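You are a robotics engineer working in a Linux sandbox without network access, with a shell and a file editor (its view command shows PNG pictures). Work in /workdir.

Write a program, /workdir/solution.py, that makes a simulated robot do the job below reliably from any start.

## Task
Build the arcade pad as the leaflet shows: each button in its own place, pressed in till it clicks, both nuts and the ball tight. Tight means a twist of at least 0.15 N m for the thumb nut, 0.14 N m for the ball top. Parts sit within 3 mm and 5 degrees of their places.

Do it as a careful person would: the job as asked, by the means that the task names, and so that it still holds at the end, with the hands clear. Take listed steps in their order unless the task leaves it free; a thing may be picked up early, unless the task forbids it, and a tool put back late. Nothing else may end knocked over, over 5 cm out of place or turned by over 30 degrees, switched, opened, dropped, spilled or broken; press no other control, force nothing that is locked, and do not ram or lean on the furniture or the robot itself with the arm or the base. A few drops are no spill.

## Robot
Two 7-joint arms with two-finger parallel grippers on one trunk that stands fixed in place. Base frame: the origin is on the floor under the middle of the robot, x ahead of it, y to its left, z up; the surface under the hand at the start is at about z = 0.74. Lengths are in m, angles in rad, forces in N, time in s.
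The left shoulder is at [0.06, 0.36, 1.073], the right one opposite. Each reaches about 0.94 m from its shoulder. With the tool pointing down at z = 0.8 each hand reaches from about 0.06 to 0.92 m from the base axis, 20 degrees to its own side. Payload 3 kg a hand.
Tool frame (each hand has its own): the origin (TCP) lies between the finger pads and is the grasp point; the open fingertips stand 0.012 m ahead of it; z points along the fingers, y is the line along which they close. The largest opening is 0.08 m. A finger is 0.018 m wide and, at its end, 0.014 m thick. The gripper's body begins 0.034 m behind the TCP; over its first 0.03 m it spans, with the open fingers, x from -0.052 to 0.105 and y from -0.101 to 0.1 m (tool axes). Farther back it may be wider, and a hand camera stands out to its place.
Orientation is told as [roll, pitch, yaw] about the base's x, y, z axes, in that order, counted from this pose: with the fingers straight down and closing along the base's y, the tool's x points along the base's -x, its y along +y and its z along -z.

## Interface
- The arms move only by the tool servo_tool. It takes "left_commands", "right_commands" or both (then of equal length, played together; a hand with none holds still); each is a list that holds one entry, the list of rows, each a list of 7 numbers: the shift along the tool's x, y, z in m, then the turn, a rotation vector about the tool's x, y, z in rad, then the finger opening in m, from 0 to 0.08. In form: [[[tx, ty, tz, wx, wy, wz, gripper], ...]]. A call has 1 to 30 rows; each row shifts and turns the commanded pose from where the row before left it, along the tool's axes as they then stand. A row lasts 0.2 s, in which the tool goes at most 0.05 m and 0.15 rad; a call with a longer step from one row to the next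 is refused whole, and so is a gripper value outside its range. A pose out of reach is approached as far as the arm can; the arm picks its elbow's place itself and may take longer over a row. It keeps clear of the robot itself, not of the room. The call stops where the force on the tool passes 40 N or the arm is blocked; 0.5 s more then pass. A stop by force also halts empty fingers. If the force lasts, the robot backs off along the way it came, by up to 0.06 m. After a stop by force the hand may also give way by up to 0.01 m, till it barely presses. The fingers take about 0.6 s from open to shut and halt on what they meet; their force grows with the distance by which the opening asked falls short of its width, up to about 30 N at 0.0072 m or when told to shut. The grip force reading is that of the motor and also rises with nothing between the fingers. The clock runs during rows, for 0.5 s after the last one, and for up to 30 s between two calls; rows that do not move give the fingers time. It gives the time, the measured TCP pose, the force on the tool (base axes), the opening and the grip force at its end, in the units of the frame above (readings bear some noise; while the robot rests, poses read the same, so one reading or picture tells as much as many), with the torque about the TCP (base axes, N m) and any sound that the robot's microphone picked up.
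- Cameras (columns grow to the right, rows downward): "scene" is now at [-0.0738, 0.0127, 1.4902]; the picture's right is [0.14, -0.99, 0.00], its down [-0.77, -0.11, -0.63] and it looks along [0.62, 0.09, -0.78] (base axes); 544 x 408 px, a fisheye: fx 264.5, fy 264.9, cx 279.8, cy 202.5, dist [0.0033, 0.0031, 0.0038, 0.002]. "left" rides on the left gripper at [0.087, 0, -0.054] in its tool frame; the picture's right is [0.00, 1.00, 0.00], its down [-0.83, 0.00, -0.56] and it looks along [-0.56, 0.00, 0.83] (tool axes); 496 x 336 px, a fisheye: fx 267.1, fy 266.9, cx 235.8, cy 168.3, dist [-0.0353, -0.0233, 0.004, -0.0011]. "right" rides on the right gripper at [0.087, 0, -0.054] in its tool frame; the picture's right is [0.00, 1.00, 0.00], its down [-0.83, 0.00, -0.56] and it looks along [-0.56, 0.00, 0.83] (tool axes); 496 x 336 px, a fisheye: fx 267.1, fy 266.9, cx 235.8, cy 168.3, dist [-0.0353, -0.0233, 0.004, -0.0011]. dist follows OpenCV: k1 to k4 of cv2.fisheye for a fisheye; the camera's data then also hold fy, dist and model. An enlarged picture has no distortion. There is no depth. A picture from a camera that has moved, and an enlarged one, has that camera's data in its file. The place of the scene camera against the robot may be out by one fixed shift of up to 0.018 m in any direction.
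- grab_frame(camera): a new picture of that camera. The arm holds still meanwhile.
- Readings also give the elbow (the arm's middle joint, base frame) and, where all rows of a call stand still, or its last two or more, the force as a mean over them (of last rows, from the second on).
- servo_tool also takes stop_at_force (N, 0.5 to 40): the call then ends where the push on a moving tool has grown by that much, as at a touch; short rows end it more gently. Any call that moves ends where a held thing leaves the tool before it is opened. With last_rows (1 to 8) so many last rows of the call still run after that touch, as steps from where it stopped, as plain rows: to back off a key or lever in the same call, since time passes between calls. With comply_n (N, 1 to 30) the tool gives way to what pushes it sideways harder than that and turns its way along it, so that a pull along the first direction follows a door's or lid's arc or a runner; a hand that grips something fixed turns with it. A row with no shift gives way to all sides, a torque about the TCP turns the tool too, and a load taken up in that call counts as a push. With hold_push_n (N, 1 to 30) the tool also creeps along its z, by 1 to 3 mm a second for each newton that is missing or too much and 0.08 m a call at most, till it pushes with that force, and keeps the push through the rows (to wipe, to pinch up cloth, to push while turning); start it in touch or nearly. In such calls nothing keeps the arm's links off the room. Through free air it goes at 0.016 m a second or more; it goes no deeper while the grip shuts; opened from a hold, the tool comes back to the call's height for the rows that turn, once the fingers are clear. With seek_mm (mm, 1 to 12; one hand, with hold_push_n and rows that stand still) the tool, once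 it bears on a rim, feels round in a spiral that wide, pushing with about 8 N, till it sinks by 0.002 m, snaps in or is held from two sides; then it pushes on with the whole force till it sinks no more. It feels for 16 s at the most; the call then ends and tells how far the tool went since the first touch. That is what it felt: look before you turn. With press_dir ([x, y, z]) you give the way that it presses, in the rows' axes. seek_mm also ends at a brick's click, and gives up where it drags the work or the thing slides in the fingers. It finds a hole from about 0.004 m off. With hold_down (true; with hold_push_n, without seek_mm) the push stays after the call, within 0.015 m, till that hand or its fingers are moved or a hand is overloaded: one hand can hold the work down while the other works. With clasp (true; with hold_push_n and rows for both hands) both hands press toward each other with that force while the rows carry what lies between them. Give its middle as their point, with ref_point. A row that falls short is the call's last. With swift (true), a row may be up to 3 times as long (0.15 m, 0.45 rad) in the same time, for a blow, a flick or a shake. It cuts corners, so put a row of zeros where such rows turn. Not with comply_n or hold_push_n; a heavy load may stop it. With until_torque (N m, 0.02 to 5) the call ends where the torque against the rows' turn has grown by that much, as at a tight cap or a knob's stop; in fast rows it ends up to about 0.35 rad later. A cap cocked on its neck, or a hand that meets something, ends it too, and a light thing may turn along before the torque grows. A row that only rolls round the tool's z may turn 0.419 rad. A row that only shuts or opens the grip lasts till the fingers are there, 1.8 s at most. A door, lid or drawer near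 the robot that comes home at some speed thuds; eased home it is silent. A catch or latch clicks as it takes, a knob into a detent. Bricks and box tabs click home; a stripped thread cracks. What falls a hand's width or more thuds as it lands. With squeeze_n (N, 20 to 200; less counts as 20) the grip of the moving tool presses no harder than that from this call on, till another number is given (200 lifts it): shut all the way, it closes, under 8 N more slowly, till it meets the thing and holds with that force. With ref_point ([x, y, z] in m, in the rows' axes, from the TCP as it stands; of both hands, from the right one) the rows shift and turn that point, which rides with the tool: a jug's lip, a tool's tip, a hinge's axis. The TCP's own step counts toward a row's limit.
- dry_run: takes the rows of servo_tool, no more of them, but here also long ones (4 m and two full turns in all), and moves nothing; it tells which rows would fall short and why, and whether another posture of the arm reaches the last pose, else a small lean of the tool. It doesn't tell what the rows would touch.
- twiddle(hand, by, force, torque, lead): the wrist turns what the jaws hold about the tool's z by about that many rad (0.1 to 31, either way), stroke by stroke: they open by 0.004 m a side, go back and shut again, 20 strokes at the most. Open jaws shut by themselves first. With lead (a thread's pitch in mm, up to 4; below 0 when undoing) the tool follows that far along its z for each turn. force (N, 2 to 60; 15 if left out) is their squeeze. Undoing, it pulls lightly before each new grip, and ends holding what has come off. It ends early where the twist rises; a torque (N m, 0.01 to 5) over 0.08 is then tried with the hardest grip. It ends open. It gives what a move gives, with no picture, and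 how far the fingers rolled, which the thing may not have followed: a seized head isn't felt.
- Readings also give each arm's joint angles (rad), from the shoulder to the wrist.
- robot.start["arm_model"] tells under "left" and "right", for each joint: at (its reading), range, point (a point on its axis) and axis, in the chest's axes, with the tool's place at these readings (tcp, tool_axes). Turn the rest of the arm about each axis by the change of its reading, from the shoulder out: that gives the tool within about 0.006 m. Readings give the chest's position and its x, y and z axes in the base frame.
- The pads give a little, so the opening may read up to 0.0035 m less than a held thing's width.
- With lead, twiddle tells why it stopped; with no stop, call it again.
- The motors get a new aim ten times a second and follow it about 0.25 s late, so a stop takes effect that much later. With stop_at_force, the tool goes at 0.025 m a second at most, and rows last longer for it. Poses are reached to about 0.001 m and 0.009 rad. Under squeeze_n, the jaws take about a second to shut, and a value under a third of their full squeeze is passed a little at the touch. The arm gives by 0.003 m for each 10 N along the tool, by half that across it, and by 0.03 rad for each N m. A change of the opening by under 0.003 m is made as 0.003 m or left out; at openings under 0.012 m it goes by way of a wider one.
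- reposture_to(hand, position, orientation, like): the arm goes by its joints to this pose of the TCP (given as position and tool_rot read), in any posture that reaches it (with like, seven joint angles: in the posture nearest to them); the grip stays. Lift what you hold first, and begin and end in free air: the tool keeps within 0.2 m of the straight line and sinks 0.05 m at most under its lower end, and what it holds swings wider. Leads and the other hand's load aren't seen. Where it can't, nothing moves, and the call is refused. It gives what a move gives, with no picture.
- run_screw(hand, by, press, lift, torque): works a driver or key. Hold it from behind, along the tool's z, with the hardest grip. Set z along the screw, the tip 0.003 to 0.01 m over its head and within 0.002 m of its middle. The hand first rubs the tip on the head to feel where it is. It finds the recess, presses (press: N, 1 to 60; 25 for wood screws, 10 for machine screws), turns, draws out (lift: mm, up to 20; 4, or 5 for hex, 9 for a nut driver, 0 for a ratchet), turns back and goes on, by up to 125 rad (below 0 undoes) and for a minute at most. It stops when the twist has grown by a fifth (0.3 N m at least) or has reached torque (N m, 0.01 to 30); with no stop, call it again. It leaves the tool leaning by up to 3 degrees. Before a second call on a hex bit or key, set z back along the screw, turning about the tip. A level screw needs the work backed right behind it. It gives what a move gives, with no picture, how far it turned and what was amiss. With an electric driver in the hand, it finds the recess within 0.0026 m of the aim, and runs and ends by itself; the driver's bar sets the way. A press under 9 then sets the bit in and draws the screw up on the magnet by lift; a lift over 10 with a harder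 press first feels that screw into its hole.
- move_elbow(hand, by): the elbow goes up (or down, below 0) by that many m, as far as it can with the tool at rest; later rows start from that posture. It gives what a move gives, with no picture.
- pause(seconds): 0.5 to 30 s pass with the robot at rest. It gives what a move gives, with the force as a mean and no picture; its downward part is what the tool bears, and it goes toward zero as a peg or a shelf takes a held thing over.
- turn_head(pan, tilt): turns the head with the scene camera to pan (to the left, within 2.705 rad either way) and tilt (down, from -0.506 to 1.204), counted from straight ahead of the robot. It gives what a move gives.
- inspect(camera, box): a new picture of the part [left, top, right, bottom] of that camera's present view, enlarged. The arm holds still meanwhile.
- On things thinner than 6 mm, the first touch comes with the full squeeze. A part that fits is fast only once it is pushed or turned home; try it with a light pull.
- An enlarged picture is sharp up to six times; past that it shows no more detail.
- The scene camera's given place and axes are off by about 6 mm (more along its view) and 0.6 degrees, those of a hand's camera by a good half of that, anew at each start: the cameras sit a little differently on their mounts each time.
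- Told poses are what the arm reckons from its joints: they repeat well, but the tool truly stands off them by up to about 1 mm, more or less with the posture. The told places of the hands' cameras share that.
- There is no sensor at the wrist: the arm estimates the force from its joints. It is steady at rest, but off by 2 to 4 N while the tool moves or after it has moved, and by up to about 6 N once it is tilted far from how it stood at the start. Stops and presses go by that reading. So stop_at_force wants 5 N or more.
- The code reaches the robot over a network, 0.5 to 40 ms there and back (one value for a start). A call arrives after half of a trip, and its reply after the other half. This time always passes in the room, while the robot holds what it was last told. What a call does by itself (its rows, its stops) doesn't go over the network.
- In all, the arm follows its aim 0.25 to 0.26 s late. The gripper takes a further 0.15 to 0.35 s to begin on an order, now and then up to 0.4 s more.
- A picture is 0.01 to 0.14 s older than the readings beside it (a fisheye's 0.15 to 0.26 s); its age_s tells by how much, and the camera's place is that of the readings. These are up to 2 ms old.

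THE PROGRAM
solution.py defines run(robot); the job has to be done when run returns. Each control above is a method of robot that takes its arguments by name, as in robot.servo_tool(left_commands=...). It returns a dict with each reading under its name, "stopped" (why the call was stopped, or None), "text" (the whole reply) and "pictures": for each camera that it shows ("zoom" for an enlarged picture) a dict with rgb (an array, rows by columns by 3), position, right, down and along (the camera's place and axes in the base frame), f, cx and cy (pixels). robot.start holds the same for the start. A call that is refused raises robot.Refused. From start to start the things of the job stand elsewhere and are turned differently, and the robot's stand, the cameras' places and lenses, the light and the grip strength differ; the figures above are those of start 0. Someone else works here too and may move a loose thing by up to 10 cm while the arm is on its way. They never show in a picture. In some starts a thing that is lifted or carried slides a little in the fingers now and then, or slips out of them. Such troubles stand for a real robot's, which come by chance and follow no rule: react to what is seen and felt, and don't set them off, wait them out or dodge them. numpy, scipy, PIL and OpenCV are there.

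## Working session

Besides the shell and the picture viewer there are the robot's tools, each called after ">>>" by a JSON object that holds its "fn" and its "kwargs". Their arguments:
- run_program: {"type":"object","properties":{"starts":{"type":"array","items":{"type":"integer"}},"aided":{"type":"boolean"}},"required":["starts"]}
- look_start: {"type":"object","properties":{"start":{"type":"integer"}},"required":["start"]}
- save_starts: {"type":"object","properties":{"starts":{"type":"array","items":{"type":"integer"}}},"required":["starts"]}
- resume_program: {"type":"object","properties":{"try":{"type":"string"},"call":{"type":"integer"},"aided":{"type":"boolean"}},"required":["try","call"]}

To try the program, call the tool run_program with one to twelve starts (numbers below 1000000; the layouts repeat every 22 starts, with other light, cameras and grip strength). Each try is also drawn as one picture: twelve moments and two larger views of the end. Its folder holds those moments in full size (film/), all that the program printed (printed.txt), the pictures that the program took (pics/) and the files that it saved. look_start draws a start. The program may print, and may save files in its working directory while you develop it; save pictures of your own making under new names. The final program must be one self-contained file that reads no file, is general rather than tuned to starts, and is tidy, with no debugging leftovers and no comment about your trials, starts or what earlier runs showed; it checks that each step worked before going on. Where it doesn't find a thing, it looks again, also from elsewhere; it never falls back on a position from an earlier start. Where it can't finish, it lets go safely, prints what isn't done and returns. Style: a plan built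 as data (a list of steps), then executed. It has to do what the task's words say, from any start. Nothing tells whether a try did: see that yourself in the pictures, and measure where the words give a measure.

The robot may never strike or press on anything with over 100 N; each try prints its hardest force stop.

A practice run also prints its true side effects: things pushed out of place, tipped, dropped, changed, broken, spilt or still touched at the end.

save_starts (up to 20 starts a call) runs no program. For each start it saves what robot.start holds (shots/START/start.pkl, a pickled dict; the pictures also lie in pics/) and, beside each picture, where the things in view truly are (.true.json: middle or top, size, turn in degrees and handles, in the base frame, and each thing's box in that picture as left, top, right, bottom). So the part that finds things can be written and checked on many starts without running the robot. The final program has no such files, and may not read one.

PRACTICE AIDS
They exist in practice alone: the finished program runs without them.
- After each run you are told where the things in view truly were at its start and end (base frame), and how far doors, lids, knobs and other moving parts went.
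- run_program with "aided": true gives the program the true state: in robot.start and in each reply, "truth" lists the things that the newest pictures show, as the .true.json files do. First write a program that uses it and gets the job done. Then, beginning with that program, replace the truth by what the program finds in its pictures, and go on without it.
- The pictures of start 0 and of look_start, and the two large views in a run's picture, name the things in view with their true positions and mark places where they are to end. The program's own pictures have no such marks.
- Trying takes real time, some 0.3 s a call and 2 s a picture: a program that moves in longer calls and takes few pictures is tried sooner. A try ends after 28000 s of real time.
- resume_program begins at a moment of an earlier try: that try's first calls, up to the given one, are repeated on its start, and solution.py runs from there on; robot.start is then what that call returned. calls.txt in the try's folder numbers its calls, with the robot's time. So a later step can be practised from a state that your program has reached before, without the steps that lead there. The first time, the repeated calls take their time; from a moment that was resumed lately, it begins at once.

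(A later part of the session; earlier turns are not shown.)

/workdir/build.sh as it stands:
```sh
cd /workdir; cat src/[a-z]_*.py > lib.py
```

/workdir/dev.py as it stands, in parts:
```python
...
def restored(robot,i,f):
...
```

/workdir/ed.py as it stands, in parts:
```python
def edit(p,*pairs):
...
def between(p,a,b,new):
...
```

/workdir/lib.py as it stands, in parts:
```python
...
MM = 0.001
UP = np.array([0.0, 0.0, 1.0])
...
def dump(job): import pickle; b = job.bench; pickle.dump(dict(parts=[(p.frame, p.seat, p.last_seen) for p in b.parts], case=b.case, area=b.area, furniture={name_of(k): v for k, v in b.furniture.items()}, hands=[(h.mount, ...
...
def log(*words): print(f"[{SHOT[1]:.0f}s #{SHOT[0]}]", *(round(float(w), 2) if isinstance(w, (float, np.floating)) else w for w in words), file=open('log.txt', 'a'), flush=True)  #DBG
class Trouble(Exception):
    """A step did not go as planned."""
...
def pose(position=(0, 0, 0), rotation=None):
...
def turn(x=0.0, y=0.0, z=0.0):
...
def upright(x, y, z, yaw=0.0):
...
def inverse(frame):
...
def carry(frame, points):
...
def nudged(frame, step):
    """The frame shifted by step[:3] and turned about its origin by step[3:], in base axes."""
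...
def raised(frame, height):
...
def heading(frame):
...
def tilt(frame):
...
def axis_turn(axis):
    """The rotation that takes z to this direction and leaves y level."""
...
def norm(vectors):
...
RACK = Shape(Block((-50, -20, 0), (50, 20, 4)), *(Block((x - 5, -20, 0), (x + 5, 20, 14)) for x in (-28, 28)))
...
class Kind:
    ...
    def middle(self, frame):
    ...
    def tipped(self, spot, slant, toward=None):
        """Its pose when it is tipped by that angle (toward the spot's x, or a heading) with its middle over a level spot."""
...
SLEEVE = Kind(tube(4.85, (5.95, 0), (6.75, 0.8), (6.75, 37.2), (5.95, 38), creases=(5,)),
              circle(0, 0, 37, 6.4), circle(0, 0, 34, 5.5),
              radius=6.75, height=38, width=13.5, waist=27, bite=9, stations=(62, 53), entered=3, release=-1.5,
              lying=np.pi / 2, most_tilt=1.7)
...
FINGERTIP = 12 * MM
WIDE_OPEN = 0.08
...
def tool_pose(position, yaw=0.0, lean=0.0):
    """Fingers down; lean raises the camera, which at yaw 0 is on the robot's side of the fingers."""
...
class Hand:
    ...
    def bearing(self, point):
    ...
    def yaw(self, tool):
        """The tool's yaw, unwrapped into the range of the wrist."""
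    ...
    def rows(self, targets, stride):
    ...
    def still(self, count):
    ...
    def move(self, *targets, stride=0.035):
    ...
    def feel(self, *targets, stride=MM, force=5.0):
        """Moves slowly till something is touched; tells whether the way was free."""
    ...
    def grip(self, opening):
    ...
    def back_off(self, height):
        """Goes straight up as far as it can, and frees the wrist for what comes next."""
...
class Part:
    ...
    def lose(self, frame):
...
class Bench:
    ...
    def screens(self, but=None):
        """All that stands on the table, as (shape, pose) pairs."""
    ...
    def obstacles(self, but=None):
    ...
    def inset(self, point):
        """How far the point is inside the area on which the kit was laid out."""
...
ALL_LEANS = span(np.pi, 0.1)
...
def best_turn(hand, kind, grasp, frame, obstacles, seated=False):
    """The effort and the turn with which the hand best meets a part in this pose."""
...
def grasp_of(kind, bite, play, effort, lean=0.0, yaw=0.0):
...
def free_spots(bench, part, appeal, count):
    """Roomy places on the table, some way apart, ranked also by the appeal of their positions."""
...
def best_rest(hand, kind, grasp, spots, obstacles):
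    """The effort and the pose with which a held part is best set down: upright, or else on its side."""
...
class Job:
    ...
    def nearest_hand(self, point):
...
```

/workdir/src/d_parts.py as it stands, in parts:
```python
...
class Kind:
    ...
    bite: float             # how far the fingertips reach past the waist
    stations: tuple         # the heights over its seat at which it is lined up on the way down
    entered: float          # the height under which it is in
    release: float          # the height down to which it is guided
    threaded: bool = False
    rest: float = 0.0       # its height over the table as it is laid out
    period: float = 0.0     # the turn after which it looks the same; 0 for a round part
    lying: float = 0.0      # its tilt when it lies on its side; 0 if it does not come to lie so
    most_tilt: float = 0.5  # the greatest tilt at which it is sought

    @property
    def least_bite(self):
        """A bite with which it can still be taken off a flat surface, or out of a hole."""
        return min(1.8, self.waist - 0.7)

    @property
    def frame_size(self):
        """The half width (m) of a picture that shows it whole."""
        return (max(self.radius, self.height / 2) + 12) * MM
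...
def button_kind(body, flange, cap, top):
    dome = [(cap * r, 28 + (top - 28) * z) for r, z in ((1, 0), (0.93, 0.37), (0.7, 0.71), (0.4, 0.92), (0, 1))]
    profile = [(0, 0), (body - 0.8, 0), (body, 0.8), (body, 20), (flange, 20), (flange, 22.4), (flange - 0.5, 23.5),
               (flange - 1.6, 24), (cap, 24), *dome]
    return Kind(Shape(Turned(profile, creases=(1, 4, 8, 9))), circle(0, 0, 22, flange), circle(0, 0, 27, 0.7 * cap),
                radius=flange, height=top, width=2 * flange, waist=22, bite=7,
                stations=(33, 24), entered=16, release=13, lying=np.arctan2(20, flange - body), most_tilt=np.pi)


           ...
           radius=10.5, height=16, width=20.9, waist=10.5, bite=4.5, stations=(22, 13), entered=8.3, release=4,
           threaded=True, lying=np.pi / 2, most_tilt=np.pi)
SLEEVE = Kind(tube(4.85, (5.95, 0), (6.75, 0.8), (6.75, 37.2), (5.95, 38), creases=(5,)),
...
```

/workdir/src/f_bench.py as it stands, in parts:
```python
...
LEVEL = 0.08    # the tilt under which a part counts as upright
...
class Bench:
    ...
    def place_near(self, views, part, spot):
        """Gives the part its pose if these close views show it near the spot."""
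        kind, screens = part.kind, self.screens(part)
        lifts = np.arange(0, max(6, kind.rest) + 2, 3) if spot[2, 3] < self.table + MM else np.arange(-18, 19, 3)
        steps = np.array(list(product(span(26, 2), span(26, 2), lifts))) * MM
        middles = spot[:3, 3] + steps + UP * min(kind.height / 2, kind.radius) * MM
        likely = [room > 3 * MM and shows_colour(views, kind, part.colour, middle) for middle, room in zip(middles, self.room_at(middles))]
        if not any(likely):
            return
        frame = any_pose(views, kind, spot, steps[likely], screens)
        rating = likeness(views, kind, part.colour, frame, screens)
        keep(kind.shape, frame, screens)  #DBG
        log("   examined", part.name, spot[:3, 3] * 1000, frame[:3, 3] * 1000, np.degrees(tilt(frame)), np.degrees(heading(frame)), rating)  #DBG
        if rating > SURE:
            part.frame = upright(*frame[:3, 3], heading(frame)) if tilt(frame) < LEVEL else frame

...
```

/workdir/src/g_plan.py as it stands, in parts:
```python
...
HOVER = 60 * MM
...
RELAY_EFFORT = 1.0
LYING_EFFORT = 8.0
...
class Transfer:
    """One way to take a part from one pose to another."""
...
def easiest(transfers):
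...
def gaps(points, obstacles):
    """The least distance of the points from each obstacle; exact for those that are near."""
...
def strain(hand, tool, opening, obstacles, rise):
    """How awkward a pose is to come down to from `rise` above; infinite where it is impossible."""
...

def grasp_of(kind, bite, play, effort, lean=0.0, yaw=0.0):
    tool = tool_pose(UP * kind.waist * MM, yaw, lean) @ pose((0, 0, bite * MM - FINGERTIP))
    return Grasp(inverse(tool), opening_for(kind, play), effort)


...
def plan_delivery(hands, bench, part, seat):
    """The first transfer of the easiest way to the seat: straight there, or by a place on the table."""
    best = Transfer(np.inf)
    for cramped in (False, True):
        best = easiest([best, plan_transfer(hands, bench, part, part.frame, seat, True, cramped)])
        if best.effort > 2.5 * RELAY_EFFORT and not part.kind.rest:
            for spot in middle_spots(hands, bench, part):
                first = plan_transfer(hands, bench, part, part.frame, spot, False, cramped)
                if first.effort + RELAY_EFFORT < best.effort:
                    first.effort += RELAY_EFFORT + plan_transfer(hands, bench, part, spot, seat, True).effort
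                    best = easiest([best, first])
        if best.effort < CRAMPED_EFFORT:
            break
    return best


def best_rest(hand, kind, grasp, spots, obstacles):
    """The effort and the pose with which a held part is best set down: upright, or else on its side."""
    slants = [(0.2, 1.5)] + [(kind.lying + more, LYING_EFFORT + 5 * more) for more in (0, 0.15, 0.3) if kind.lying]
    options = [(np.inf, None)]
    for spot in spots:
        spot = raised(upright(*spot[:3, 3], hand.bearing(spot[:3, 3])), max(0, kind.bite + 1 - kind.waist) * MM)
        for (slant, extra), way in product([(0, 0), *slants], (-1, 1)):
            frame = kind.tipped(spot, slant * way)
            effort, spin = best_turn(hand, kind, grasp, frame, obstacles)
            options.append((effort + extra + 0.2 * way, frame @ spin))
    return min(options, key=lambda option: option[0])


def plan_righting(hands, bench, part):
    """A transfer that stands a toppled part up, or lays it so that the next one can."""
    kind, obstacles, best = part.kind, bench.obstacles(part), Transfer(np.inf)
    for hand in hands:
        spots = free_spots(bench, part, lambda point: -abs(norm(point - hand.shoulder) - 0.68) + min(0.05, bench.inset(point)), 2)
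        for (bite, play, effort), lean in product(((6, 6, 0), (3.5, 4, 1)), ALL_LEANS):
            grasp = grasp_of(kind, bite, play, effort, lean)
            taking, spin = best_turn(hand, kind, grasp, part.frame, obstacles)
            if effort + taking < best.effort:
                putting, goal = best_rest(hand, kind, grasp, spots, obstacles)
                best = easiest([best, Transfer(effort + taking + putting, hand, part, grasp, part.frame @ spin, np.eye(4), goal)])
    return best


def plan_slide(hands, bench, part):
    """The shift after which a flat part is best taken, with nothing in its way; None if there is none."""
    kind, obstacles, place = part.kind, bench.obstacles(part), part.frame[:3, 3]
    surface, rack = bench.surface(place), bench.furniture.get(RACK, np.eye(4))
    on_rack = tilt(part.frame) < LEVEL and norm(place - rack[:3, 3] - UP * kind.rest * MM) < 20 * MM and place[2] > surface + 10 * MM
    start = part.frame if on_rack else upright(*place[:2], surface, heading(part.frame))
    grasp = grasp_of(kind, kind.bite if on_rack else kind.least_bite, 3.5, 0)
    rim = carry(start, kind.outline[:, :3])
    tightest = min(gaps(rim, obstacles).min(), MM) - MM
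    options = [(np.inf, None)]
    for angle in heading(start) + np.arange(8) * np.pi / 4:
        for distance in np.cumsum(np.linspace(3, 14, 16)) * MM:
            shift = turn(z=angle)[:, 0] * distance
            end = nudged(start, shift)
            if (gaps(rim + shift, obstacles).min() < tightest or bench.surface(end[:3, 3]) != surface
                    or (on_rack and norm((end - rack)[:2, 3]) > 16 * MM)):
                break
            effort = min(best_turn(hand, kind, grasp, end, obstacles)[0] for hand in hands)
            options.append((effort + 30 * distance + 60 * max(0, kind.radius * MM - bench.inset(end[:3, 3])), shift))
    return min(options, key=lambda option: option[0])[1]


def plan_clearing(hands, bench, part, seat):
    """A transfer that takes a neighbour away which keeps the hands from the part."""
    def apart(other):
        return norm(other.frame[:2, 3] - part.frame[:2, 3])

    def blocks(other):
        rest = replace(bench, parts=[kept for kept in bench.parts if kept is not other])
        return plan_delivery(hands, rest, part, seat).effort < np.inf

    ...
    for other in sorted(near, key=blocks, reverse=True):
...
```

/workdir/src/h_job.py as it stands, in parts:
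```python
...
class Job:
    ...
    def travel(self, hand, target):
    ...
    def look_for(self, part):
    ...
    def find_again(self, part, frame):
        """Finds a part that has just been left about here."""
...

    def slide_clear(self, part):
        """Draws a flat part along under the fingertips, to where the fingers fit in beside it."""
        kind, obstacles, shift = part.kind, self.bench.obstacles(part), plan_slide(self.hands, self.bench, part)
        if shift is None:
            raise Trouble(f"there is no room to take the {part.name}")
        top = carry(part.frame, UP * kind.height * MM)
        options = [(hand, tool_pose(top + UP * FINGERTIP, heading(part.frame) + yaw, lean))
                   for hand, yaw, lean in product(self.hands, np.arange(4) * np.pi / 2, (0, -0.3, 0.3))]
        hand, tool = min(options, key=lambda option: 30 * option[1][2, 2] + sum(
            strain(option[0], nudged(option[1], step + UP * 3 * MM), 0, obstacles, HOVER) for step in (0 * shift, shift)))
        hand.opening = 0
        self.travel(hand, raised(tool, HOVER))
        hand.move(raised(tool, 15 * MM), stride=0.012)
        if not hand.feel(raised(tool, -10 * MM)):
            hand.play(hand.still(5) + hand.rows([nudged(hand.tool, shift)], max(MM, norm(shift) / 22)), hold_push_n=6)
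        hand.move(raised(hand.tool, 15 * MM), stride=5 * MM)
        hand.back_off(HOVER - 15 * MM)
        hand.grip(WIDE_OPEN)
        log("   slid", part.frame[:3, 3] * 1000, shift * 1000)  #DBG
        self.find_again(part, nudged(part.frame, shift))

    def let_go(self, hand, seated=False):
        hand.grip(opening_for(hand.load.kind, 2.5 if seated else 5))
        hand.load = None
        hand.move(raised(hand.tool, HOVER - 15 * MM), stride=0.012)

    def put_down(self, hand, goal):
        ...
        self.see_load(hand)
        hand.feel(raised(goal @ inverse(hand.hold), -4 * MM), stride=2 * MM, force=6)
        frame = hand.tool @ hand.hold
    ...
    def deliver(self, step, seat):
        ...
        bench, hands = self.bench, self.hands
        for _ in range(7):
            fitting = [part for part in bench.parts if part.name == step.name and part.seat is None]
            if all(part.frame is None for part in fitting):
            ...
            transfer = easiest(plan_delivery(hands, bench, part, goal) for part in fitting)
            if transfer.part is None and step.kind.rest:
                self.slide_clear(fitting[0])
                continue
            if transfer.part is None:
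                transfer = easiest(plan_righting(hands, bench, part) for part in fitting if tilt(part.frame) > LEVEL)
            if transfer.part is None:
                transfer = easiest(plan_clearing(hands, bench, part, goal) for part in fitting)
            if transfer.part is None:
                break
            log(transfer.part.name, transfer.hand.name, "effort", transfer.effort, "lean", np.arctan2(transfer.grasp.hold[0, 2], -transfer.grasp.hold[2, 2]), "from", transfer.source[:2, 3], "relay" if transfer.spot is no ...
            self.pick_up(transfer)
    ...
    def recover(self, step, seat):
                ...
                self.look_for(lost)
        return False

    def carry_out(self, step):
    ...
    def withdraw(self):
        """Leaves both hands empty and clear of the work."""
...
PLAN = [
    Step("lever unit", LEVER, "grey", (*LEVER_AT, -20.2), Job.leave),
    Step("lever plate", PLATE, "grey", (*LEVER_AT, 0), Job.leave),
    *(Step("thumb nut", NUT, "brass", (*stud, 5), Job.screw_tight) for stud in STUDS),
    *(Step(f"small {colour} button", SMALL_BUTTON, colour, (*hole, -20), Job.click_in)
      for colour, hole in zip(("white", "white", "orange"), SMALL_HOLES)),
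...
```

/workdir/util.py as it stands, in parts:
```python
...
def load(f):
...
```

```bash
cd /workdir && cat src/c_view.py; cat t16.py; cat ed.py final.sh mk.sh show.sh pics.py; cat e9.py
```

```text
# ---------------------------------------------------------------- pictures

def told_frame(picture):
    axes = np.column_stack([picture["right"], picture["down"], picture["along"]])
    return pose(picture["position"], Rotation.from_matrix(axes).as_matrix())


def sample(image, pixels):
    """The image's values at an array of pixel places."""
    flat = np.clip(pixels, -9, 9999).astype(np.float32).reshape(-1, 2)
    padded = np.resize(flat, (len(flat) // 1000 + 1, 1000, 2))
    values = cv2.remap(image, padded, None, cv2.INTER_LINEAR)
    return values.reshape(-1, *image.shape[2:])[:len(flat)].reshape(*pixels.shape[:-1], *image.shape[2:])


def edge_field(image, valid=None):
    """Doubled-angle direction of the colour gradient, of length near 1 at any clear edge."""
    gx, gy = (cv2.Scharr(image, cv2.CV_32F, *order) / 32 for order in ((1, 0), (0, 1)))
    vectors = np.dstack([(gx * gx - gy * gy).sum(2), 2 * (gx * gy).sum(2)])
    strength = norm(vectors)
    if valid is None:
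        valid = np.ones(strength.shape, bool)
    floor = 5 * np.median(strength[valid]) + 0.002
    return (vectors * (valid / (strength + floor))[..., None]).astype(np.float32)


class Lens:
    """A camera's projection and its frame (right, down, along) in the base frame."""

    def __init__(self, picture, frame):
        self.frame, self.eye = frame, frame[:3, 3]
        self.focal = np.array([picture["f"], picture.get("fy", picture["f"])])
        self.centre = np.array([picture["cx"], picture["cy"]])
        self.bend = picture.get("dist")
        self.size = np.array(picture["rgb"].shape[1::-1])

    def project(self, points):
        local = (points - self.eye) @ self.frame[:3, :3]
        if self.bend is None:
            return self.centre + self.focal * local[..., :2] / np.maximum(local[..., 2:], 1e-4)
        angle = np.arctan2(norm(local[..., :2]), local[..., 2])
        bent = angle * np.polyval([*self.bend[::-1], 1], np.minimum(angle, 1.3) ** 2)
        return self.centre + self.focal * unit(local[..., :2]) * bent[..., None]

    def shows(self, pixels, margin=3):
        inside = ((pixels > margin) & (pixels < self.size - 1 - margin)).all(-1)
        return inside if self.bend is None else inside & (norm(pixels - self.centre) < 0.45 * self.size[0])


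class View(Lens):
    """A picture, with the (shape, pose) pairs that are known to stand in the way."""

    def __init__(self, picture, frame, screens=()):
        super().__init__(picture, frame)
        self.rgb = picture["rgb"]
        self.screens = list(screens)
        self.softened = {}
        self.image = cv2.GaussianBlur(np.sqrt(self.rgb.astype(np.float32) + 8), (0, 0), 0.9)

    @cached_property
    def grain(self):
        return np.median(norm(np.diff(self.image[::4], axis=1)))

    @cached_property
    def field(self):
        return edge_field(self.image)

    def pixel_size(self, point):
        return norm(self.project(point + self.frame[:3, 0] * MM) - self.project(point)) ** -1 * MM

    def sees(self, points, screens=()):
        seen = self.shows(self.project(points))
        for shape, frame in [*self.screens, *screens]:
            back = inverse(frame)
            seen[seen] = ~shape.hides(carry(back, points[seen]), carry(back, self.eye))
        return seen

    def edges(self, shape, frame, screens=()):
        """The shape's edges that this picture can show, in the shape's own frame."""
        rows = shape.edges(carry(inverse(frame), self.eye))
        return rows[self.sees(carry(frame, rows[:, :3]), [(shape, frame), *screens])]

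    def trace(self, rows, frame):
        """Pixel places and unit normals of edge rows."""
        pixels = self.project(carry(frame, rows[:, :3]))
        along = unit(self.project(carry(frame, rows[:, :3] + rows[:, 3:6] * 1e-4)) - pixels)
        return pixels, np.column_stack([-along[:, 1], along[:, 0]])

    def find_edges(self, rows, frame, reach):
        """For each row the nearest clear edge within reach (pixels): places, normals, found."""
        pixels, normals = self.trace(rows, frame)
        steps = span(reach + 1.5, 0.5)
        along = normals[:, ::-1] * (1, -1)
        profile = np.mean([sample(self.image, (pixels + along * side)[:, None] + normals[:, None] * steps[:, None])
                           for side in (-1.5, 0, 1.5)], axis=0)
        change = profile[:, 2:] - profile[:, :-2]
        sign = rows[:, 7:8]
        slope = np.where(sign == 0, norm(change), np.maximum(0, change.sum(2) * sign / np.sqrt(3)))
        before, middle, after, steps = slope[:, :-2], slope[:, 1:-1], slope[:, 2:], steps[2:-2]
        floor = 1.8 * self.grain + 0.02
        peak = (middle > before) & (middle >= after) & (middle > floor)
        merit = peak * np.sqrt(middle) * np.exp(-(steps / reach) ** 2)
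        best = np.arange(len(rows)), merit.argmax(1)
        curve = np.minimum(before[best] - 2 * middle[best] + after[best], -1e-6)
        offset = steps[best[1]] + 0.25 * (before[best] - after[best]) / curve * peak[best]
        return pixels + normals * offset[:, None], normals, peak[best] & self.shows(pixels, reach + 3)

    def agreement(self, rows, frames, blur):
        """How well the rows lie on edges of the picture, for each of several similar poses."""
        blur = round(blur, 1)
        if blur not in self.softened:
            self.softened = {blur: cv2.GaussianBlur(self.field, (0, 0), blur) * max(1.0, 0.6 * blur)}
        normals = self.trace(rows, frames[len(frames) // 2])[1]
        wanted = np.column_stack([normals[:, 0] ** 2 - normals[:, 1] ** 2, 2 * normals.prod(1)]) * rows[:, 6:7]
        points = np.einsum("fij,nj->fni", frames[:, :3, :3], rows[:, :3]) + frames[:, None, :3, 3]
        return np.einsum("fnk,nk->f", sample(self.softened[blur], self.project(points)), wanted) / rows[:, 6].sum()

    @cached_property
    def grey(self):
        """The colour of the light, taken from the bright and nearly colourless part of the picture."""
        pixels = self.rgb[::6, ::6].reshape(-1, 3) + 1.0
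        pixels = pixels[pixels.min(1) >= np.percentile(pixels.min(1), 50)]
        return np.percentile(pixels, 30, axis=0)

    def colour(self, points):
        """Hue (degrees), saturation and brightness against the table, leaving out glare."""
        rgb = (sample(self.rgb, self.project(points)) + 1.0) / self.grey
        rgb = rgb[np.argsort(-rgb.min(1) / rgb.max(1))[len(rgb) // 2:]]
        return cv2.cvtColor(np.median(rgb, axis=0).astype(np.float32)[None, None], cv2.COLOR_RGB2HSV)[0, 0]


@dataclass
class Fit:
    frame: np.ndarray
    support: float = 0.0
    count: int = 0


def search(views, shape, frame, steps, grain, screens=(), detail=300):
    """The best of the poses that these steps, about `grain` apart, lead to."""
    steps = np.asarray(steps)
    frames, scores = np.tile(frame, (len(steps), 1, 1)), -1e-6 * norm(steps)
    frames[:, :3, 3] += steps[:, :3]
    if steps.shape[1] > 3:
        frames[:, :3, :3] = Rotation.from_rotvec(steps[:, 3:]).as_matrix() @ frame[:3, :3]
    for view in views:
        rows = view.edges(shape, frame, screens)
        if len(rows) >= 10:
            blur = max(0.7, 0.5 * grain / view.pixel_size(frame[:3, 3]))
            scores += view.agreement(rows[::len(rows) // detail + 1], frames, blur) / len(views)
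    return Fit(frames[scores.argmax()], scores.max())


def plane_steps(limit, grain):
    return [(x, y, 0) for x, y in product(span(limit, grain), repeat=2)]


def fit(views, shape, frame, slack, reaches=(1.5, 0.8, 0.4), screens=(), expected=None):
    """Moves a pose till the shape's edges lie on those of the pictures.

    slack holds the spread that is allowed round the expected pose (three shifts in m and three
    turns in rad, base axes); reaches are the distances (mm) within which edges are sought.
    """
    expected = frame if expected is None else expected
    stiffness = 1 / np.maximum(slack, 1e-6) ** 2
    support = total = count = 0
    for reach in reaches:
        found = []
        for view in views:
            rows = view.edges(shape, frame, screens)
            if len(rows) >= 10:
                size = view.pixel_size(carry(frame, rows[:, :3].mean(0)))
                window = max(2.0, reach * MM / size)
                found.append((view, rows, window, max(0.3, 0.1 * MM / size), *view.find_edges(rows, frame, window)))
        for _ in range(3):
            matrix, vector = np.diag(stiffness), stiffness * difference(expected, frame)
            support = total = count = 0
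            for view, rows, window, noise, places, normals, seen in found:
                points = carry(frame, rows[:, :3])
                pixels = view.project(points)
                miss = ((places - pixels) * normals).sum(1)
                shifts = np.column_stack([((view.project(points + axis * 1e-5) - pixels) * normals).sum(1) / 1e-5
                                          for axis in np.eye(3)])
                slopes = np.hstack([shifts, np.cross(points - frame[:3, 3], shifts)])
                weight = seen * rows[:, 6] / (1 + (miss / (0.3 * window)) ** 2) ** 2
                weight *= 40 / max(rows[:, 6].sum(), 40) / noise ** 2
                matrix += slopes.T @ (slopes * weight[:, None])
                vector += slopes.T @ (weight * miss)
                support += rows[seen & (np.abs(miss) < 3 * noise), 6].sum()
                total += rows[:, 6].sum()
                count += len(rows)
            frame = nudged(frame, np.linalg.solve(matrix, vector))
    return Fit(frame, support / max(total, 1e-9), count)


class Plan:
    """What a view shows of a level plane round a point, as a map of edges seen from above."""

    def __init__(self, view, middle, radius, grain, screens=()):
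        self.grain = grain
        self.grid = np.dstack(np.meshgrid(*(at + span(radius, grain) for at in middle[:2]), middle[2]))
        coarse = self.grid[::3, ::3]
        valid = norm(coarse - view.eye) < 0.5
        valid[valid] = view.sees(coarse[valid], screens)
        valid = np.kron(valid, np.ones((3, 3), np.uint8))[:len(self.grid), :len(self.grid)]
        left, top, width, depth = cv2.boundingRect(valid)
        self.grid, self.valid = (layer[top:top + depth, left:left + width] for layer in (self.grid, valid > 0))
        if self.valid.any():
            self.field = edge_field(sample(view.image, view.project(self.grid)), self.valid)

    def scan(self, rows, yaws, count):
        """Seeks a flat outline; gives the best places as (score, pose) pairs."""
        if not self.valid.any():
            return []
        half = int(norm(rows[:, :2]).max() / self.grain) + 2
        best, best_yaw = np.full(self.valid.shape, -1.0), np.zeros(self.valid.shape)
        for yaw in yaws:
            cells = np.round(rows[:, :2] @ turn(z=yaw)[:2, :2].T / self.grain).astype(int) + half
            doubled = 2 * (np.arctan2(rows[:, 4], rows[:, 3]) + yaw)
            score = 0
            for channel, values in enumerate((-np.cos(doubled), -np.sin(doubled))):
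                kernel = np.zeros((2 * half + 1,) * 2, np.float32)
                np.add.at(kernel, (cells[:, 1], cells[:, 0]), values * rows[:, 6] / rows[:, 6].sum())
                score = score + cv2.filter2D(self.field[..., channel], -1, kernel, borderType=cv2.BORDER_CONSTANT)
            best_yaw[score > best] = yaw
            best = np.maximum(best, score)
        places = []
        for _ in range(count):
            cell = np.unravel_index(best.argmax(), best.shape)
            places.append((best[cell], upright(*self.grid[cell] - UP * rows[0, 2], best_yaw[cell])))
            cv2.circle(best, (int(cell[1]), int(cell[0])), half // 2 + 3, -1.0, -1)
        return places


from util import *
import sys
def view_of(run,n):
    K=pickle.load(open(f'runs/{run}/keep.pkl','rb'))
    F=sorted(glob.glob(f'/workdir/runs/{run}/pics/*zoom.png'),key=lambda f:int(f.split('/')[-1].split('_')[0]))
    m=n if n in K else max(K); err=inverse(told_frame(load(F[m-1])))@K[m]['frame']; p=load(F[n-1])
    return View(p,told_frame(p)@err,[(Shape(PALM,*finger_blocks(K[n]['width'])),K[n]['tool'])] if n in K else []),K.get(n)
def ortho(v,mid,z,half=.09,g=.0003,yaw=0):
    a=span(half,g); P=np.dstack(np.meshgrid(a,a,0.))[...,[1,0,2]]*(-1,-1,1)
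    P=P@turn(z=yaw).T+(*mid,z)
    im=np.ascontiguousarray(sample(v.rgb,v.project(P)))
    for k in range(0,len(a),int(round(.01/g))): im[k,::4]=(0,255,0); im[::4,k]=(0,255,0)
    return im
if __name__=='__main__':
    v,_=view_of('020_start10',33); v2,_=view_of('020_start10',31)
    sheet([ortho(v,(.675,.381),.7395+.014,.08,1/3000,np.radians(-3)),ortho(v,(.675,.381),.7395+.004,.08,1/3000,np.radians(-3)),ortho(v2,(.675,.381),.7395+.004,.08,1/3000,np.radians(-3))],3)
def edit(p,*pairs):
    s=open('/workdir/'+p).read()
    for a,b in pairs:
        assert s.count(a)==1,(p,a,s.count(a))
        s=s.replace(a,b)
    open('/workdir/'+p,'w').write(s)
def between(p,a,b,new):
    s=open('/workdir/'+p).read(); i=s.index(a); j=s.index(b,i) if b else len(s)
    open('/workdir/'+p,'w').write(s[:i]+new+s[j:])
cd /workdir; sh build.sh; grep -v '#DBG' lib.py > solution.py
cd /workdir; sh build.sh; cat lib.py dev.py $1 > solution.py
cut -c1-${3:-150} /workdir/runs/$1/log.txt | grep -aE "${2:-.}"
import sys,glob,cv2,numpy as np
run=sys.argv[1]; F=sorted(glob.glob(f'/workdir/runs/{run}/pics/*zoom.png'),key=lambda f:int(f.split('/')[-1].split('_')[0]))
ims=[cv2.resize(cv2.imread(F[int(n)-1]),(400,400))[::-1,::-1] for n in sys.argv[2:]]; c=min(4,len(ims)); ims+=[ims[0]*0]*(-len(ims)%c)
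cv2.imwrite('/workdir/m.png',np.vstack([np.hstack(ims[i:i+c]) for i in range(0,len(ims),c)]))
import re
def run(robot):
    i=0 if robot.start['clock']>720 else 6
    job=from_keep(robot,i,f'021_start{i}'); B=job.bench
    spots={}
    for l in open(f'/workdir/runs/021_start{i}/log.txt'):
        m=re.search(r'DROP ([a-z ]+) [\d.]+ [\d.]+ \[(.*?)\]',l)
        if m: spots.setdefault(m[1],[]).append([float(x)/1000 for x in m[2].split()])
    for p in B.parts[1:]:
        p.lose(upright(*spots[p.name].pop(0),.8) if spots.get(p.name) else p.frame)
    job.sweeps=lambda part,f=job.sweeps: (v for v,_ in zip(f(part),range(2)))
    for p in B.parts[1:]:
        t=time.process_time()
        try: job.look_for(p)
        except Trouble as e: log('TROUBLE',e)
        log('cpu',time.process_time()-t)
    job.withdraw(); dump(job)
```

```bash
cd /workdir && sh build.sh && cat > t19.py <<'EOF'
from t16 import *
import lib,time
exec(open('dev.py').read())
class R: start=pickle.load(open('shots/6/start.pkl','rb'))
J=restored(R,6,'runs/022_start6/state_01969.pkl'); B=J.bench
B.parts[2].frame=pose((.4865,.2835,.7554),axis_turn(np.array([.003,.01,-.99995])))
B.parts[12].frame=pose((.6145,-.2015,.7699),axis_turn(np.array([-.025,.008,-.9997])))
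B.parts[15].frame=SLEEVE.tipped(upright(.565,.272,B.table,-1.7),np.pi/2)
if __name__=='__main__':
  print(B.table,B.area)
  for i,p in enumerate(B.parts): print(i,p.name,np.round(p.frame[:3,3]*1000,1),round(np.degrees(tilt(p.frame))))
  for i in (2,12):
    p=B.parts[i]; kind=p.kind; ob=B.obstacles(p); hand=J.nearest_hand(p.frame[:3,3])
    spots = free_spots(B, p, lambda point: -abs(norm(point - hand.shoulder) - 0.68) + min(0.05, B.inset(point)), 2)
    print(p.name,[s[:2,3].round(2) for s in spots])
    for bite in (6,3.5,1):
        for lean in ALL_LEANS:
            g=grasp_of(kind,bite,4,0,lean); t,_=best_turn(hand,kind,g,p.frame,ob)
            if t<np.inf: print(bite,round(lean,1),round(t,1),round(best_rest(hand,kind,g,spots,ob)[0],1),end=' | ')
        print()
EOF
python3 t19.py
```

```text
0.7398433045489797 (array([ 0.455, -0.449]), array([0.872, 0.382]))
0 lever unit [803.4 249.2 739.4] 0
1 lever plate [434.4 167.5 739.4] 0
2 thumb nut [486.5 283.5 755.4] 179
3 thumb nut [510.8 253.  744.2] 49
4 small white button [ 667.9 -508.6  750.8] 83
5 small white button [ 471.1 -267.   751. ] 83
6 small orange button [ 592.1 -408.2  739.6] 0
7 large red button [ 594.6 -175.3  769.6] 179
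8 large red button [ 502.1 -138.   753.6] 84
9 large yellow button [ 517.3 -258.5  739.5] 0
10 large yellow button [521.5  38.4 769.1] 176
11 large green button [ 659.8 -150.2  767.3] 132
12 large green button [ 614.5 -201.5  769.9] 179
13 large blue button [ 641.7 -220.9  739.6] 0
14 large blue button [ 846.9 -460.   754.1] 83
15 shaft sleeve [567.4 290.8 746.6] 90
16 dust washer [587.7 284.8 739.4] 0
17 ball top [570.6 337.6 770.8] 153
thumb nut [array([ 0.5 , -0.04]), array([0.65, 0.31])]

3.5 -3.1 2.5 inf | 3.5 3.1 2.5 inf | 
1 -3.1 1.4 inf | 1 -3.0 1.7 inf | 1 -2.9 2.2 inf | 1 -2.8 2.7 inf | 1 2.8 2.5 inf | 1 2.9 2.0 inf | 1 3.0 1.7 inf | 1 3.1 1.4 inf | 
large green button [array([ 0.65, -0.31]), array([ 0.65, -0.36])]

3.5 -3.0 5.4 inf | 3.5 -2.9 5.1 inf | 3.5 2.9 5.1 inf | 3.5 3.0 5.4 inf | 
1 -3.1 5.0 inf | 1 -3.0 4.2 inf | 1 -2.9 4.3 inf | 1 -2.8 4.6 inf | 1 -2.7 5.2 inf | 1 -2.6 4.7 inf | 1 -2.5 5.8 inf | 1 -2.4 5.9 inf | 1 2.7 5.3 11.0 | 1 2.8 4.6 inf | 1 2.9 4.3 inf | 1 3.0 4.2 inf | 1 3.1 4.9 inf | 
```

```bash
cd /workdir && grep -h "grip " runs/020_start1/log.txt | cut -c1-60 | head -20 && python3 - <<'EOF'
from ed import *
edit('src/d_parts.py',
 ("""    most_tilt: float = 0.5  # the greatest tilt at which it is sought
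""","""    most_tilt: float = 0.5  # the greatest tilt at which it is sought
    hub: float = 0.0        # the height at which it is held when it is upside down, if not by the waist
"""),
 ("lying=np.arctan2(20, flange - body), most_tilt=np.pi)","lying=np.arctan2(20, flange - body), most_tilt=np.pi, hub=7)"),
 ("threaded=True, lying=np.pi / 2, most_tilt=np.pi)","threaded=True, lying=np.pi / 2, most_tilt=np.pi, hub=7)"))
edit('src/f_bench.py',
 ("part.frame = upright(*frame[:3, 3], heading(frame)) if tilt(frame) < LEVEL else frame",
  "part.frame = upright(*frame[:2, 3], max(frame[2, 3], self.table), heading(frame)) if tilt(frame) < LEVEL else frame"))
edit('src/g_plan.py',
 ("""def grasp_of(kind, bite, play, effort, lean=0.0, yaw=0.0):
    tool = tool_pose(UP * kind.waist * MM, yaw, lean)""","""def grasp_of(kind, bite, play, effort, lean=0.0, yaw=0.0, height=0.0):
    tool = tool_pose(UP * (height or kind.waist) * MM, yaw, lean)"""),
 ("if best.effort > 2.5 * RELAY_EFFORT and not part.kind.rest:","if best.effort > 2.5 * RELAY_EFFORT and not part.kind.rest and tilt(part.frame) < LEVEL:"))
between('src/g_plan.py','def best_rest','def plan_slide','''def best_rest(hand, kind, grasp, spots, obstacles):
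    """The effort and the pose with which a held part is best set down: upright, or else on its side."""
    rests = [(0, 0, 0), (0.2, 0, 1.5)]
    if kind.lying:
        rests += [(kind.lying + more, gap * MM, LYING_EFFORT + 5 * more + 0.5 * gap) for more, gap in product((0, 0.15, 0.3), (0, 6))]
    options = [(np.inf, None)]
    for spot, (slant, gap, extra), way in product(spots, rests, (-1, 1)):
        if extra < min(options, key=lambda option: option[0])[0]:
            spot = raised(upright(*spot[:3, 3], hand.bearing(spot[:3, 3])), max(0, kind.bite + 1 - kind.waist) * MM)
            frame = raised(kind.tipped(spot, slant * way), gap)
            effort, spin = best_turn(hand, kind, grasp, frame, obstacles)
            options.append((effort + extra + 0.2 * way, frame @ spin))
    return min(options, key=lambda option: option[0])


def plan_righting(hands, bench, part):
    """A transfer that stands a toppled part up, or lays it so that the next one can."""
    kind, obstacles, best = part.kind, bench.obstacles(part), Transfer(np.inf)
    height = kind.hub if tilt(part.frame) > 2 else kind.waist
    for hand in hands:
        spots = free_spots(bench, part, lambda point: -abs(norm(point - hand.shoulder) - 0.68) + min(0.05, bench.inset(point)), 2)
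        for (bite, play, effort), lean in product(((6, 6, 0), (3.5, 4, 1)), ALL_LEANS):
            grasp = grasp_of(kind, bite, play, effort, lean, height=height)
            taking, spin = best_turn(hand, kind, grasp, part.frame, obstacles)
            if effort + taking < best.effort:
                putting, goal = best_rest(hand, kind, grasp, spots, obstacles)
                best = easiest([best, Transfer(effort + taking + putting, hand, part, grasp, part.frame @ spin, np.eye(4), goal)])
    return best


''')
edit('src/h_job.py',
 ("hand.feel(raised(goal @ inverse(hand.hold), -4 * MM), stride=2 * MM, force=6)",
  "hand.feel(raised(goal @ inverse(hand.hold), -4 * MM if tilt(goal) < 0.5 else 0), stride=2 * MM, force=6)"))
EOF
sh build.sh; cat > t18.py <<'EOF'
from t19 import *
for p in B.parts:
    if tilt(p.frame)<LEVEL: p.frame[2,3]=max(p.frame[2,3],B.table)
def lean(T): return round(np.arctan2(T[2,0],-T[2,2])*-1,2)
for p,st in zip(B.parts,PLAN):
    if tilt(p.frame)<LEVEL and not p.kind.rest: continue
    t=time.time(); tr=plan_delivery(J.hands,B,p,B.case@pose(np.array(st.place)*MM)); t1=time.time()-t; how='deliver'
    if tr.part is None and not p.kind.rest: tr=plan_righting(J.hands,B,p); how='right'
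    if tr.part is None: print(p.name,round(np.degrees(tilt(p.frame))),'NONE',round(t1),round(time.time()-t), plan_slide(J.hands,B,p) if p.kind.rest else ''); continue
    a=tr.source@inverse(tr.grasp.hold); h=tr.hand
    s=f'{p.name} tilt {np.degrees(tilt(p.frame)):.0f} {how} {h.name} e {tr.effort:.1f} pick lean {lean(a)} swing {h.yaw(a)-h.bearing(a[:3,3]):.1f}'
    if tr.spot is not None:
        g=tr.spot@tr.turn; b=g@inverse(tr.grasp.hold); s+=f' -> tilt {np.degrees(tilt(g)):.0f} lean {lean(b)} swing {h.yaw(b)-h.bearing(b[:3,3]):.1f} at {g[:3,3].round(3)*100}'
    print(s,round(t1),round(time.time()-t),flush=True)
EOF
python3 t18.py
```

```text
[147s #21]    grip 8.9 [-0.36  0.01  0.72 -0.   -0.    3.8 ]
[179s #28]    grip 55.6 [-0.12 -0.3  -0.44  1.16 -4.86  0.13
[211s #35]    grip 20.1 [ 0.56 -0.09 -0.64 -0.   -0.   -5.02
[435s #48]    grip 19.8 [ 0.08  0.21  0.65 -2.    2.    2.03
[633s #59]    grip 26.2 [ 0.08  0.76  0.89 -1.86  9.03 -1.51
[676s #68]    grip 26.2 [ 0.35 -0.7   0.26  2.09 -1.91 -2.64
[719s #77]    grip 25.8 [ 0.01  0.1  -0.25  3.   -0.01 -2.3 
[763s #86]    grip 31.9 [ 0.07 -0.55 -0.71 -5.15  1.56  4.49
[806s #95]    grip 32.0 [-0.27  0.17  0.01 -1.32 -4.82  2.11
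[863s #104]    grip 32.0 [ 0.53  0.12 -0.23  1.98  0.25 -2.2
[927s #113]    grip 32.0 [ 0.26  0.39 -0.61 -0.   -0.    0.3
[1000s #122]    grip 32.2 [ 0.1   0.26 -0.31  1.99 -0.18  3.
[1074s #131]    grip 32.0 [ 0.38 -0.33 -0.63 -7.08  1.17  1.
[1124s #133]    grip 31.9 [-0.39  0.32  0.02 -6.4   2.83 -0.
[1202s #142]    grip 32.0 [ 0.14  0.25  0.12 -2.91 -0.72  3.
[1275s #151]    grip 31.8 [ 0.65  0.59 -0.77  0.45 -5.34 -0.
[1329s #160]    grip 13.2 [-1.16 -0.59  0.12 -6.8   2.59 -6.
[1372s #167]    grip 37.1 [-0.61  0.94 -0.52  0.    0.    0.
[1409s #174]    grip 32.9 [ 0.32  0.64 -0.33  2.    0.06 -1.
lever plate tilt 0 deliver left e 6.0 pick lean -0.0 swing 0.5 1 1
thumb nut tilt 179 right right e 16.2 pick lean 0.44 swing -1.3 -> tilt 107 lean -0.83 swing 3.1 at [ 64.7 -34.9  75.4] 0 12
thumb nut 49 NONE 0 1 
small white button tilt 83 right right e 1.5 pick lean 0.54 swing -0.2 -> tilt 0 lean -0.9 swing 1.0 at [ 65.5 -35.9  74. ] 0 14
small white button tilt 83 right right e 1.3 pick lean 0.54 swing -0.0 -> tilt 0 lean -0.9 swing 1.0 at [ 65.5 -35.9  74. ] 0 21
large red button tilt 179 right right e 12.9 pick lean 0.54 swing 1.7 -> tilt 101 lean -0.84 swing 3.1 at [ 63.9 -31.   76. ] 0 23
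large red button tilt 84 right right e 4.9 pick lean 0.36 swing 1.3 -> tilt 11 lean -0.91 swing 2.9 at [ 65.2 -35.9  74.3] 0 11
large yellow button tilt 176 right right e 10.2 pick lean -0.91 swing 2.3 -> tilt 101 lean 0.54 swing 3.1 at [ 67.  -30.7  76. ] 0 27
large green button 132 NONE 0 2 
large green button tilt 179 right right e 11.8 pick lean -0.86 swing -1.1 -> tilt 101 lean 0.54 swing 3.1 at [ 67.  -35.9  76. ] 0 23
large blue button tilt 83 right right e 0.9 pick lean 0.55 swing -0.2 -> tilt 0 lean -0.9 swing 1.0 at [ 65.5 -35.9  74. ] 0 12
shaft sleeve tilt 90 right left e 15.4 pick lean -0.07 swing -1.5 -> tilt 90 lean -0.07 swing -3.1 at [67.4 31.  74.7] 0 2
dust washer 0 NONE 6 6 [-0.014  0.008  0.   ]
ball top tilt 153 right left e 12.3 pick lean -0.57 swing 0.2 -> tilt 90 lean 0.53 swing -3.1 at [67.1 31.  75.7] 0 6
```

```bash
cd /workdir && python3 - <<'EOF'
from ed import *
edit('src/g_plan.py',
 ("product(((6, 6, 0), (3.5, 4, 1)), ALL_LEANS)","product(((6, 6, 0), (3.5, 4, 1), (kind.least_bite, 3.5, 4)), ALL_LEANS)"))
between('src/g_plan.py','def plan_slide','def plan_clearing','''def plan_slide(hands, bench, part):
    """The shift after which a hemmed-in part is best taken, with nothing in its way; None if there is none."""
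    kind, obstacles, place = part.kind, bench.obstacles(part), part.kind.middle(part.frame)
    surface, rack = bench.surface(place), bench.furniture.get(RACK, np.eye(4))
    on_rack = tilt(part.frame) < LEVEL and norm(place - rack[:3, 3] - UP * kind.rest * MM) < 20 * MM and place[2] > surface + 10 * MM
    start = part.frame if on_rack else upright(*place[:2], surface, heading(part.frame))
    grasp = grasp_of(kind, kind.bite if on_rack else kind.least_bite, 3.5, 0)
    rim = carry(start, kind.outline[:, :3])
    tightest = min(gaps(rim, obstacles).min(), MM) - MM
    options = [(np.inf, None)]
    for angle in heading(start) + np.arange(8) * np.pi / 4:
        for distance in np.cumsum(np.linspace(3, 14, 16)) * MM:
            shift = turn(z=angle)[:, 0] * distance
            end = nudged(start, shift)
            if (gaps(rim + shift, obstacles).min() < tightest or bench.surface(end[:3, 3]) != surface
                    or (on_rack and norm((end - rack)[:2, 3]) > 16 * MM)):
                break
            effort = min(best_turn(hand, kind, grasp, end, obstacles)[0] for hand in hands)
            lack = max(0, kind.radius * MM - bench.inset(end[:3, 3]))
            if tilt(part.frame) > LEVEL:
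                lack += 2 * (0.05 - gaps(rim + shift, bench.screens(part)).min())
            options.append((effort + 30 * distance + 60 * lack, shift))
    return min(options, key=lambda option: option[0])[1]


''')
between('src/h_job.py','    def slide_clear','    def let_go','''    def slide_clear(self, part):
        """Draws a part along under the fingertips, to where the fingers fit in beside it."""
        kind, obstacles, shift = part.kind, self.bench.obstacles(part), plan_slide(self.hands, self.bench, part)
        if shift is None:
            raise Trouble(f"there is no room to take the {part.name}")
        top = kind.middle(part.frame) + UP * MM * (kind.radius if kind.lying and tilt(part.frame) > LEVEL else kind.height / 2)
        options = []
        for hand, yaw, lean in product(self.hands, np.arange(4) * np.pi / 2, (0, -0.3, 0.3)):
            tool = tool_pose(top + UP * FINGERTIP, heading(part.frame) + yaw, lean)
            efforts = [strain(hand, raised(end, 3 * MM), 0, obstacles, HOVER) for end in (tool, nudged(tool, shift))]
            options.append((sum(efforts) + 4 * abs(lean), hand, tool))
        effort, hand, tool = min(options, key=lambda option: option[0])
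        if effort == np.inf:
            raise Trouble(f"no hand can get at the {part.name}")
        hand.opening = 0
        self.travel(hand, raised(tool, HOVER))
        hand.move(raised(tool, 15 * MM), stride=0.012)
        if not hand.feel(raised(tool, -10 * MM)):
            hand.play(hand.still(5) + hand.rows([nudged(hand.tool, shift)], max(MM, norm(shift) / 22)), hold_push_n=6)
        hand.move(raised(hand.tool, 15 * MM), stride=5 * MM)
        hand.back_off(HOVER - 15 * MM)
        hand.grip(WIDE_OPEN)
        log("   slid", part.frame[:3, 3] * 1000, shift * 1000)  #DBG
        self.find_again(part, nudged(part.frame, shift))

''')
edit('src/h_job.py',
 ("""            if transfer.part is None and step.kind.rest:
                self.slide_clear(fitting[0])
                continue
            if transfer.part is None:
                transfer = easiest(plan_righting(hands, bench, part) for part in fitting if tilt(part.frame) > LEVEL)
            if transfer.part is None:
                transfer = easiest(plan_clearing(hands, bench, part, goal) for part in fitting)
            if transfer.part is None:
                break
""","""            if transfer.part is None and not step.kind.rest:
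                transfer = easiest(plan_righting(hands, bench, part) for part in fitting if tilt(part.frame) > LEVEL)
            if transfer.part is None and not step.kind.rest:
                transfer = easiest(plan_clearing(hands, bench, part, goal) for part in fitting)
            if transfer.part is None:
                self.slide_clear(fitting[0])
                continue
"""))
EOF
sed -n '/^def plan_clearing/,/^def plan_route/p' src/g_plan.py | head -5; sh build.sh; cat > t20.py <<'EOF'
from t19 import *
for i in (3,11):
    p=B.parts[i]; t=time.time(); tr=plan_righting(J.hands,B,p); print(p.name,tr.effort,plan_slide(J.hands,B,p),time.time()-t)
    t=time.time(); tr=plan_clearing(J.hands,B,p,B.case@pose(np.array(PLAN[i].place)*MM)); print(tr.part and tr.part.name,time.time()-t)
EOF
python3 t20.py
```

```text
def plan_clearing(hands, bench, part, seat):
    """A transfer that takes a neighbour away which keeps the hands from the part."""
    def apart(other):
        return norm(other.frame[:2, 3] - part.frame[:2, 3])

thumb nut 8.510679684384215 [-0.002 -0.022  0.   ] 47.636584758758545
None 2.9787344932556152
large green button inf [ 0.054 -0.08   0.   ] 18.07195782661438
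large blue button 15.232181787490845
```

```bash
cd /workdir && python3 - <<'EOF'
from ed import *
edit('src/h_job.py',
 ("""            if transfer.part is None and not step.kind.rest:
                transfer = easiest(plan_righting(hands, bench, part) for part in fitting if tilt(part.frame) > LEVEL)
            if transfer.part is None and not step.kind.rest:
                transfer = easiest(plan_clearing(hands, bench, part, goal) for part in fitting)
            if transfer.part is None:
                self.slide_clear(fitting[0])
                continue
""","""            toppled = [part for part in fitting if tilt(part.frame) > LEVEL and not step.kind.rest]
            if transfer.part is None:
                transfer = easiest(plan_righting(hands, bench, part) for part in toppled)
            if transfer.part is None and any(self.slide_clear(part) for part in (fitting if step.kind.rest else toppled)):
                continue
            if transfer.part is None:
                transfer = easiest(plan_clearing(hands, bench, part, goal) for part in fitting)
            if transfer.part is None:
                break
"""),
 ('''where the fingers fit in beside it."""''','''where the fingers fit in beside it; tells whether it could."""'''),
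 ("""            raise Trouble(f"there is no room to take the {part.name}")""","            return False"),
 ("""            raise Trouble(f"no hand can get at the {part.name}")""","            return False"),
 ("""        self.find_again(part, nudged(part.frame, shift))
""","""        self.find_again(part, nudged(part.frame, shift))
        return True
"""),
 ("for _ in range(7):\n            fitting","for _ in range(9):\n            fitting"))
EOF
cat > e10.py <<'EOF'
def go(job,steps):
    for step in steps:
        log('=====',step.name)
        try: job.carry_out(step)
        except Trouble as e:
            log('FAILED',e); job.withdraw()
    job.withdraw(); dump(job)
def run(robot):
    job=restored(robot,6,'/workdir/runs/022_start6/state_01969.pkl'); B=job.bench
    for p in B.parts:
        if tilt(p.frame)<LEVEL: p.frame[2,3]=max(p.frame[2,3],B.table)
    B.parts[2].frame=pose((.4865,.2835,.7554),axis_turn(np.array([.003,.01,-.99995])))
    B.parts[12].frame=pose((.6145,-.2015,.7699),axis_turn(np.array([-.025,.008,-.9997])))
    B.parts[15].lose(upright(.565,.272,.8)); job.look_for(B.parts[15])
    go(job,PLAN[:6])
EOF
sh mk.sh e10.py
```

```text
(no output)
```

>>> {"fn": "resume_program", "kwargs": {"try": "022_start6", "call": 442}}

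```text
start 6: the program crashed; ended at 943 s after 0 calls; force stops 0; side effects: none; picture: runs/023_start6/film.png
truly, at the start (base frame, m): lever unit middle [0.804, 0.248, 0.774], turned 123.0 degrees; lever plate middle [0.682, 0.252, 0.756], turned -70.0 degrees; shaft sleeve middle [0.547, 0.31, 0.759], turned 87.0 degrees; dust washer middle [0.655, 0.382, 0.761], turned -93.0 degrees; thumb nut middle [0.544, 0.254, 0.748], turned 32.0 degrees; thumb nut middle [0.479, 0.321, 0.748], turned -177.0 degrees; ball top middle [0.828, 0.345, 0.756], turned 40.0 degrees; large red pushbutton middle [0.513, -0.119, 0.755], turned -13.0 degrees; large red pushbutton middle [0.534, -0.175, 0.755], turned -175.0 degrees; large yellow pushbutton middle [0.527, -0.011, 0.755], turned 56.0 degrees; large yellow pushbutton middle [0.511, -0.33, 0.755], turned -78.0 degrees; large green pushbutton middle [0.624, -0.277, 0.755], turned 154.0 degrees; large green pushbutton middle [0.679, -0.2, 0.755], turned 146.0 degrees; large blue pushbutton middle [0.874, -0.346, 0.755], turned 157.0 degrees; large blue pushbutton middle [0.78, -0.337, 0.755], turned 104.0 degrees; small white pushbutton middle [0.541, -0.449, 0.755], turned 136.0 degrees
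truly, at the end (base frame, m): 
Traceback (most recent call last):
  File "solution.py", line 1854, in run
    if tilt(p.frame)<LEVEL: p.frame[2,3]=max(p.frame[2,3],B.table)
       ~~~~^^^^^^^^^
  File "solution.py", line 76, in tilt
    return np.arccos(np.clip(frame[2, 2], -1, 1))
                             ~~~~~^^^^^^
TypeError: 'NoneType' object is not subscriptable
```

```bash
cd /workdir && wc -l runs/022_start6/calls.txt && sed -n '1,3p;350,354p;440,443p' runs/022_start6/calls.txt | cut -c1-140; tail -2 runs/022_start6/calls.txt | cut -c1-140; sed -i 's/if tilt(p.frame)<LEVEL: p.frame/if p.frame is not None and tilt(p.frame)<LEVEL: p.frame/' e10.py; sh mk.sh e10.py
```

```text
794 runs/022_start6/calls.txt
1 3.1 s servo_tool
2 6.5 s servo_tool
3 7.8 s servo_tool
350 684.5 s grab_frame
351 688.9 s servo_tool
352 690.2 s servo_tool
353 691.9 s servo_tool
354 693.2 s servo_tool
440 937.6 s inspect
441 942.0 s servo_tool
442 943.3 s servo_tool
443 943.3 s inspect
793 1967.9 s servo_tool
794 1969.3 s servo_tool
```

>>> {"fn": "resume_program", "kwargs": {"try": "022_start6", "call": 794}}

```text
start 6: the program ran to its end; ended at 3214 s after 385 calls; force stops 0; side effects: none; picture: runs/024_start6/film.png
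truly, at the start (base frame, m): lever unit middle [0.804, 0.248, 0.774], turned 123.0 degrees; lever plate middle [0.682, 0.252, 0.756], turned -70.0 degrees; shaft sleeve middle [0.547, 0.31, 0.759], turned 87.0 degrees; dust washer middle [0.655, 0.382, 0.761], turned -93.0 degrees; thumb nut middle [0.544, 0.254, 0.748], turned 32.0 degrees; thumb nut middle [0.479, 0.321, 0.748], turned -177.0 degrees; ball top middle [0.828, 0.345, 0.756], turned 40.0 degrees; large red pushbutton middle [0.513, -0.119, 0.755], turned -13.0 degrees; large red pushbutton middle [0.534, -0.175, 0.755], turned -175.0 degrees; large yellow pushbutton middle [0.527, -0.011, 0.755], turned 56.0 degrees; large yellow pushbutton middle [0.511, -0.33, 0.755], turned -78.0 degrees; large green pushbutton middle [0.624, -0.277, 0.755], turned 154.0 degrees; large green pushbutton middle [0.679, -0.2, 0.755], turned 146.0 degrees; large blue pushbutton middle [0.874, -0.346, 0.755], turned 157.0 degrees; large blue pushbutton middle [0.78, -0.337, 0.755], turned 104.0 degrees; small white pushbutton middle [0.541, -0.449, 0.755], turned 136.0 degrees
truly, at the end (base frame, m):
```

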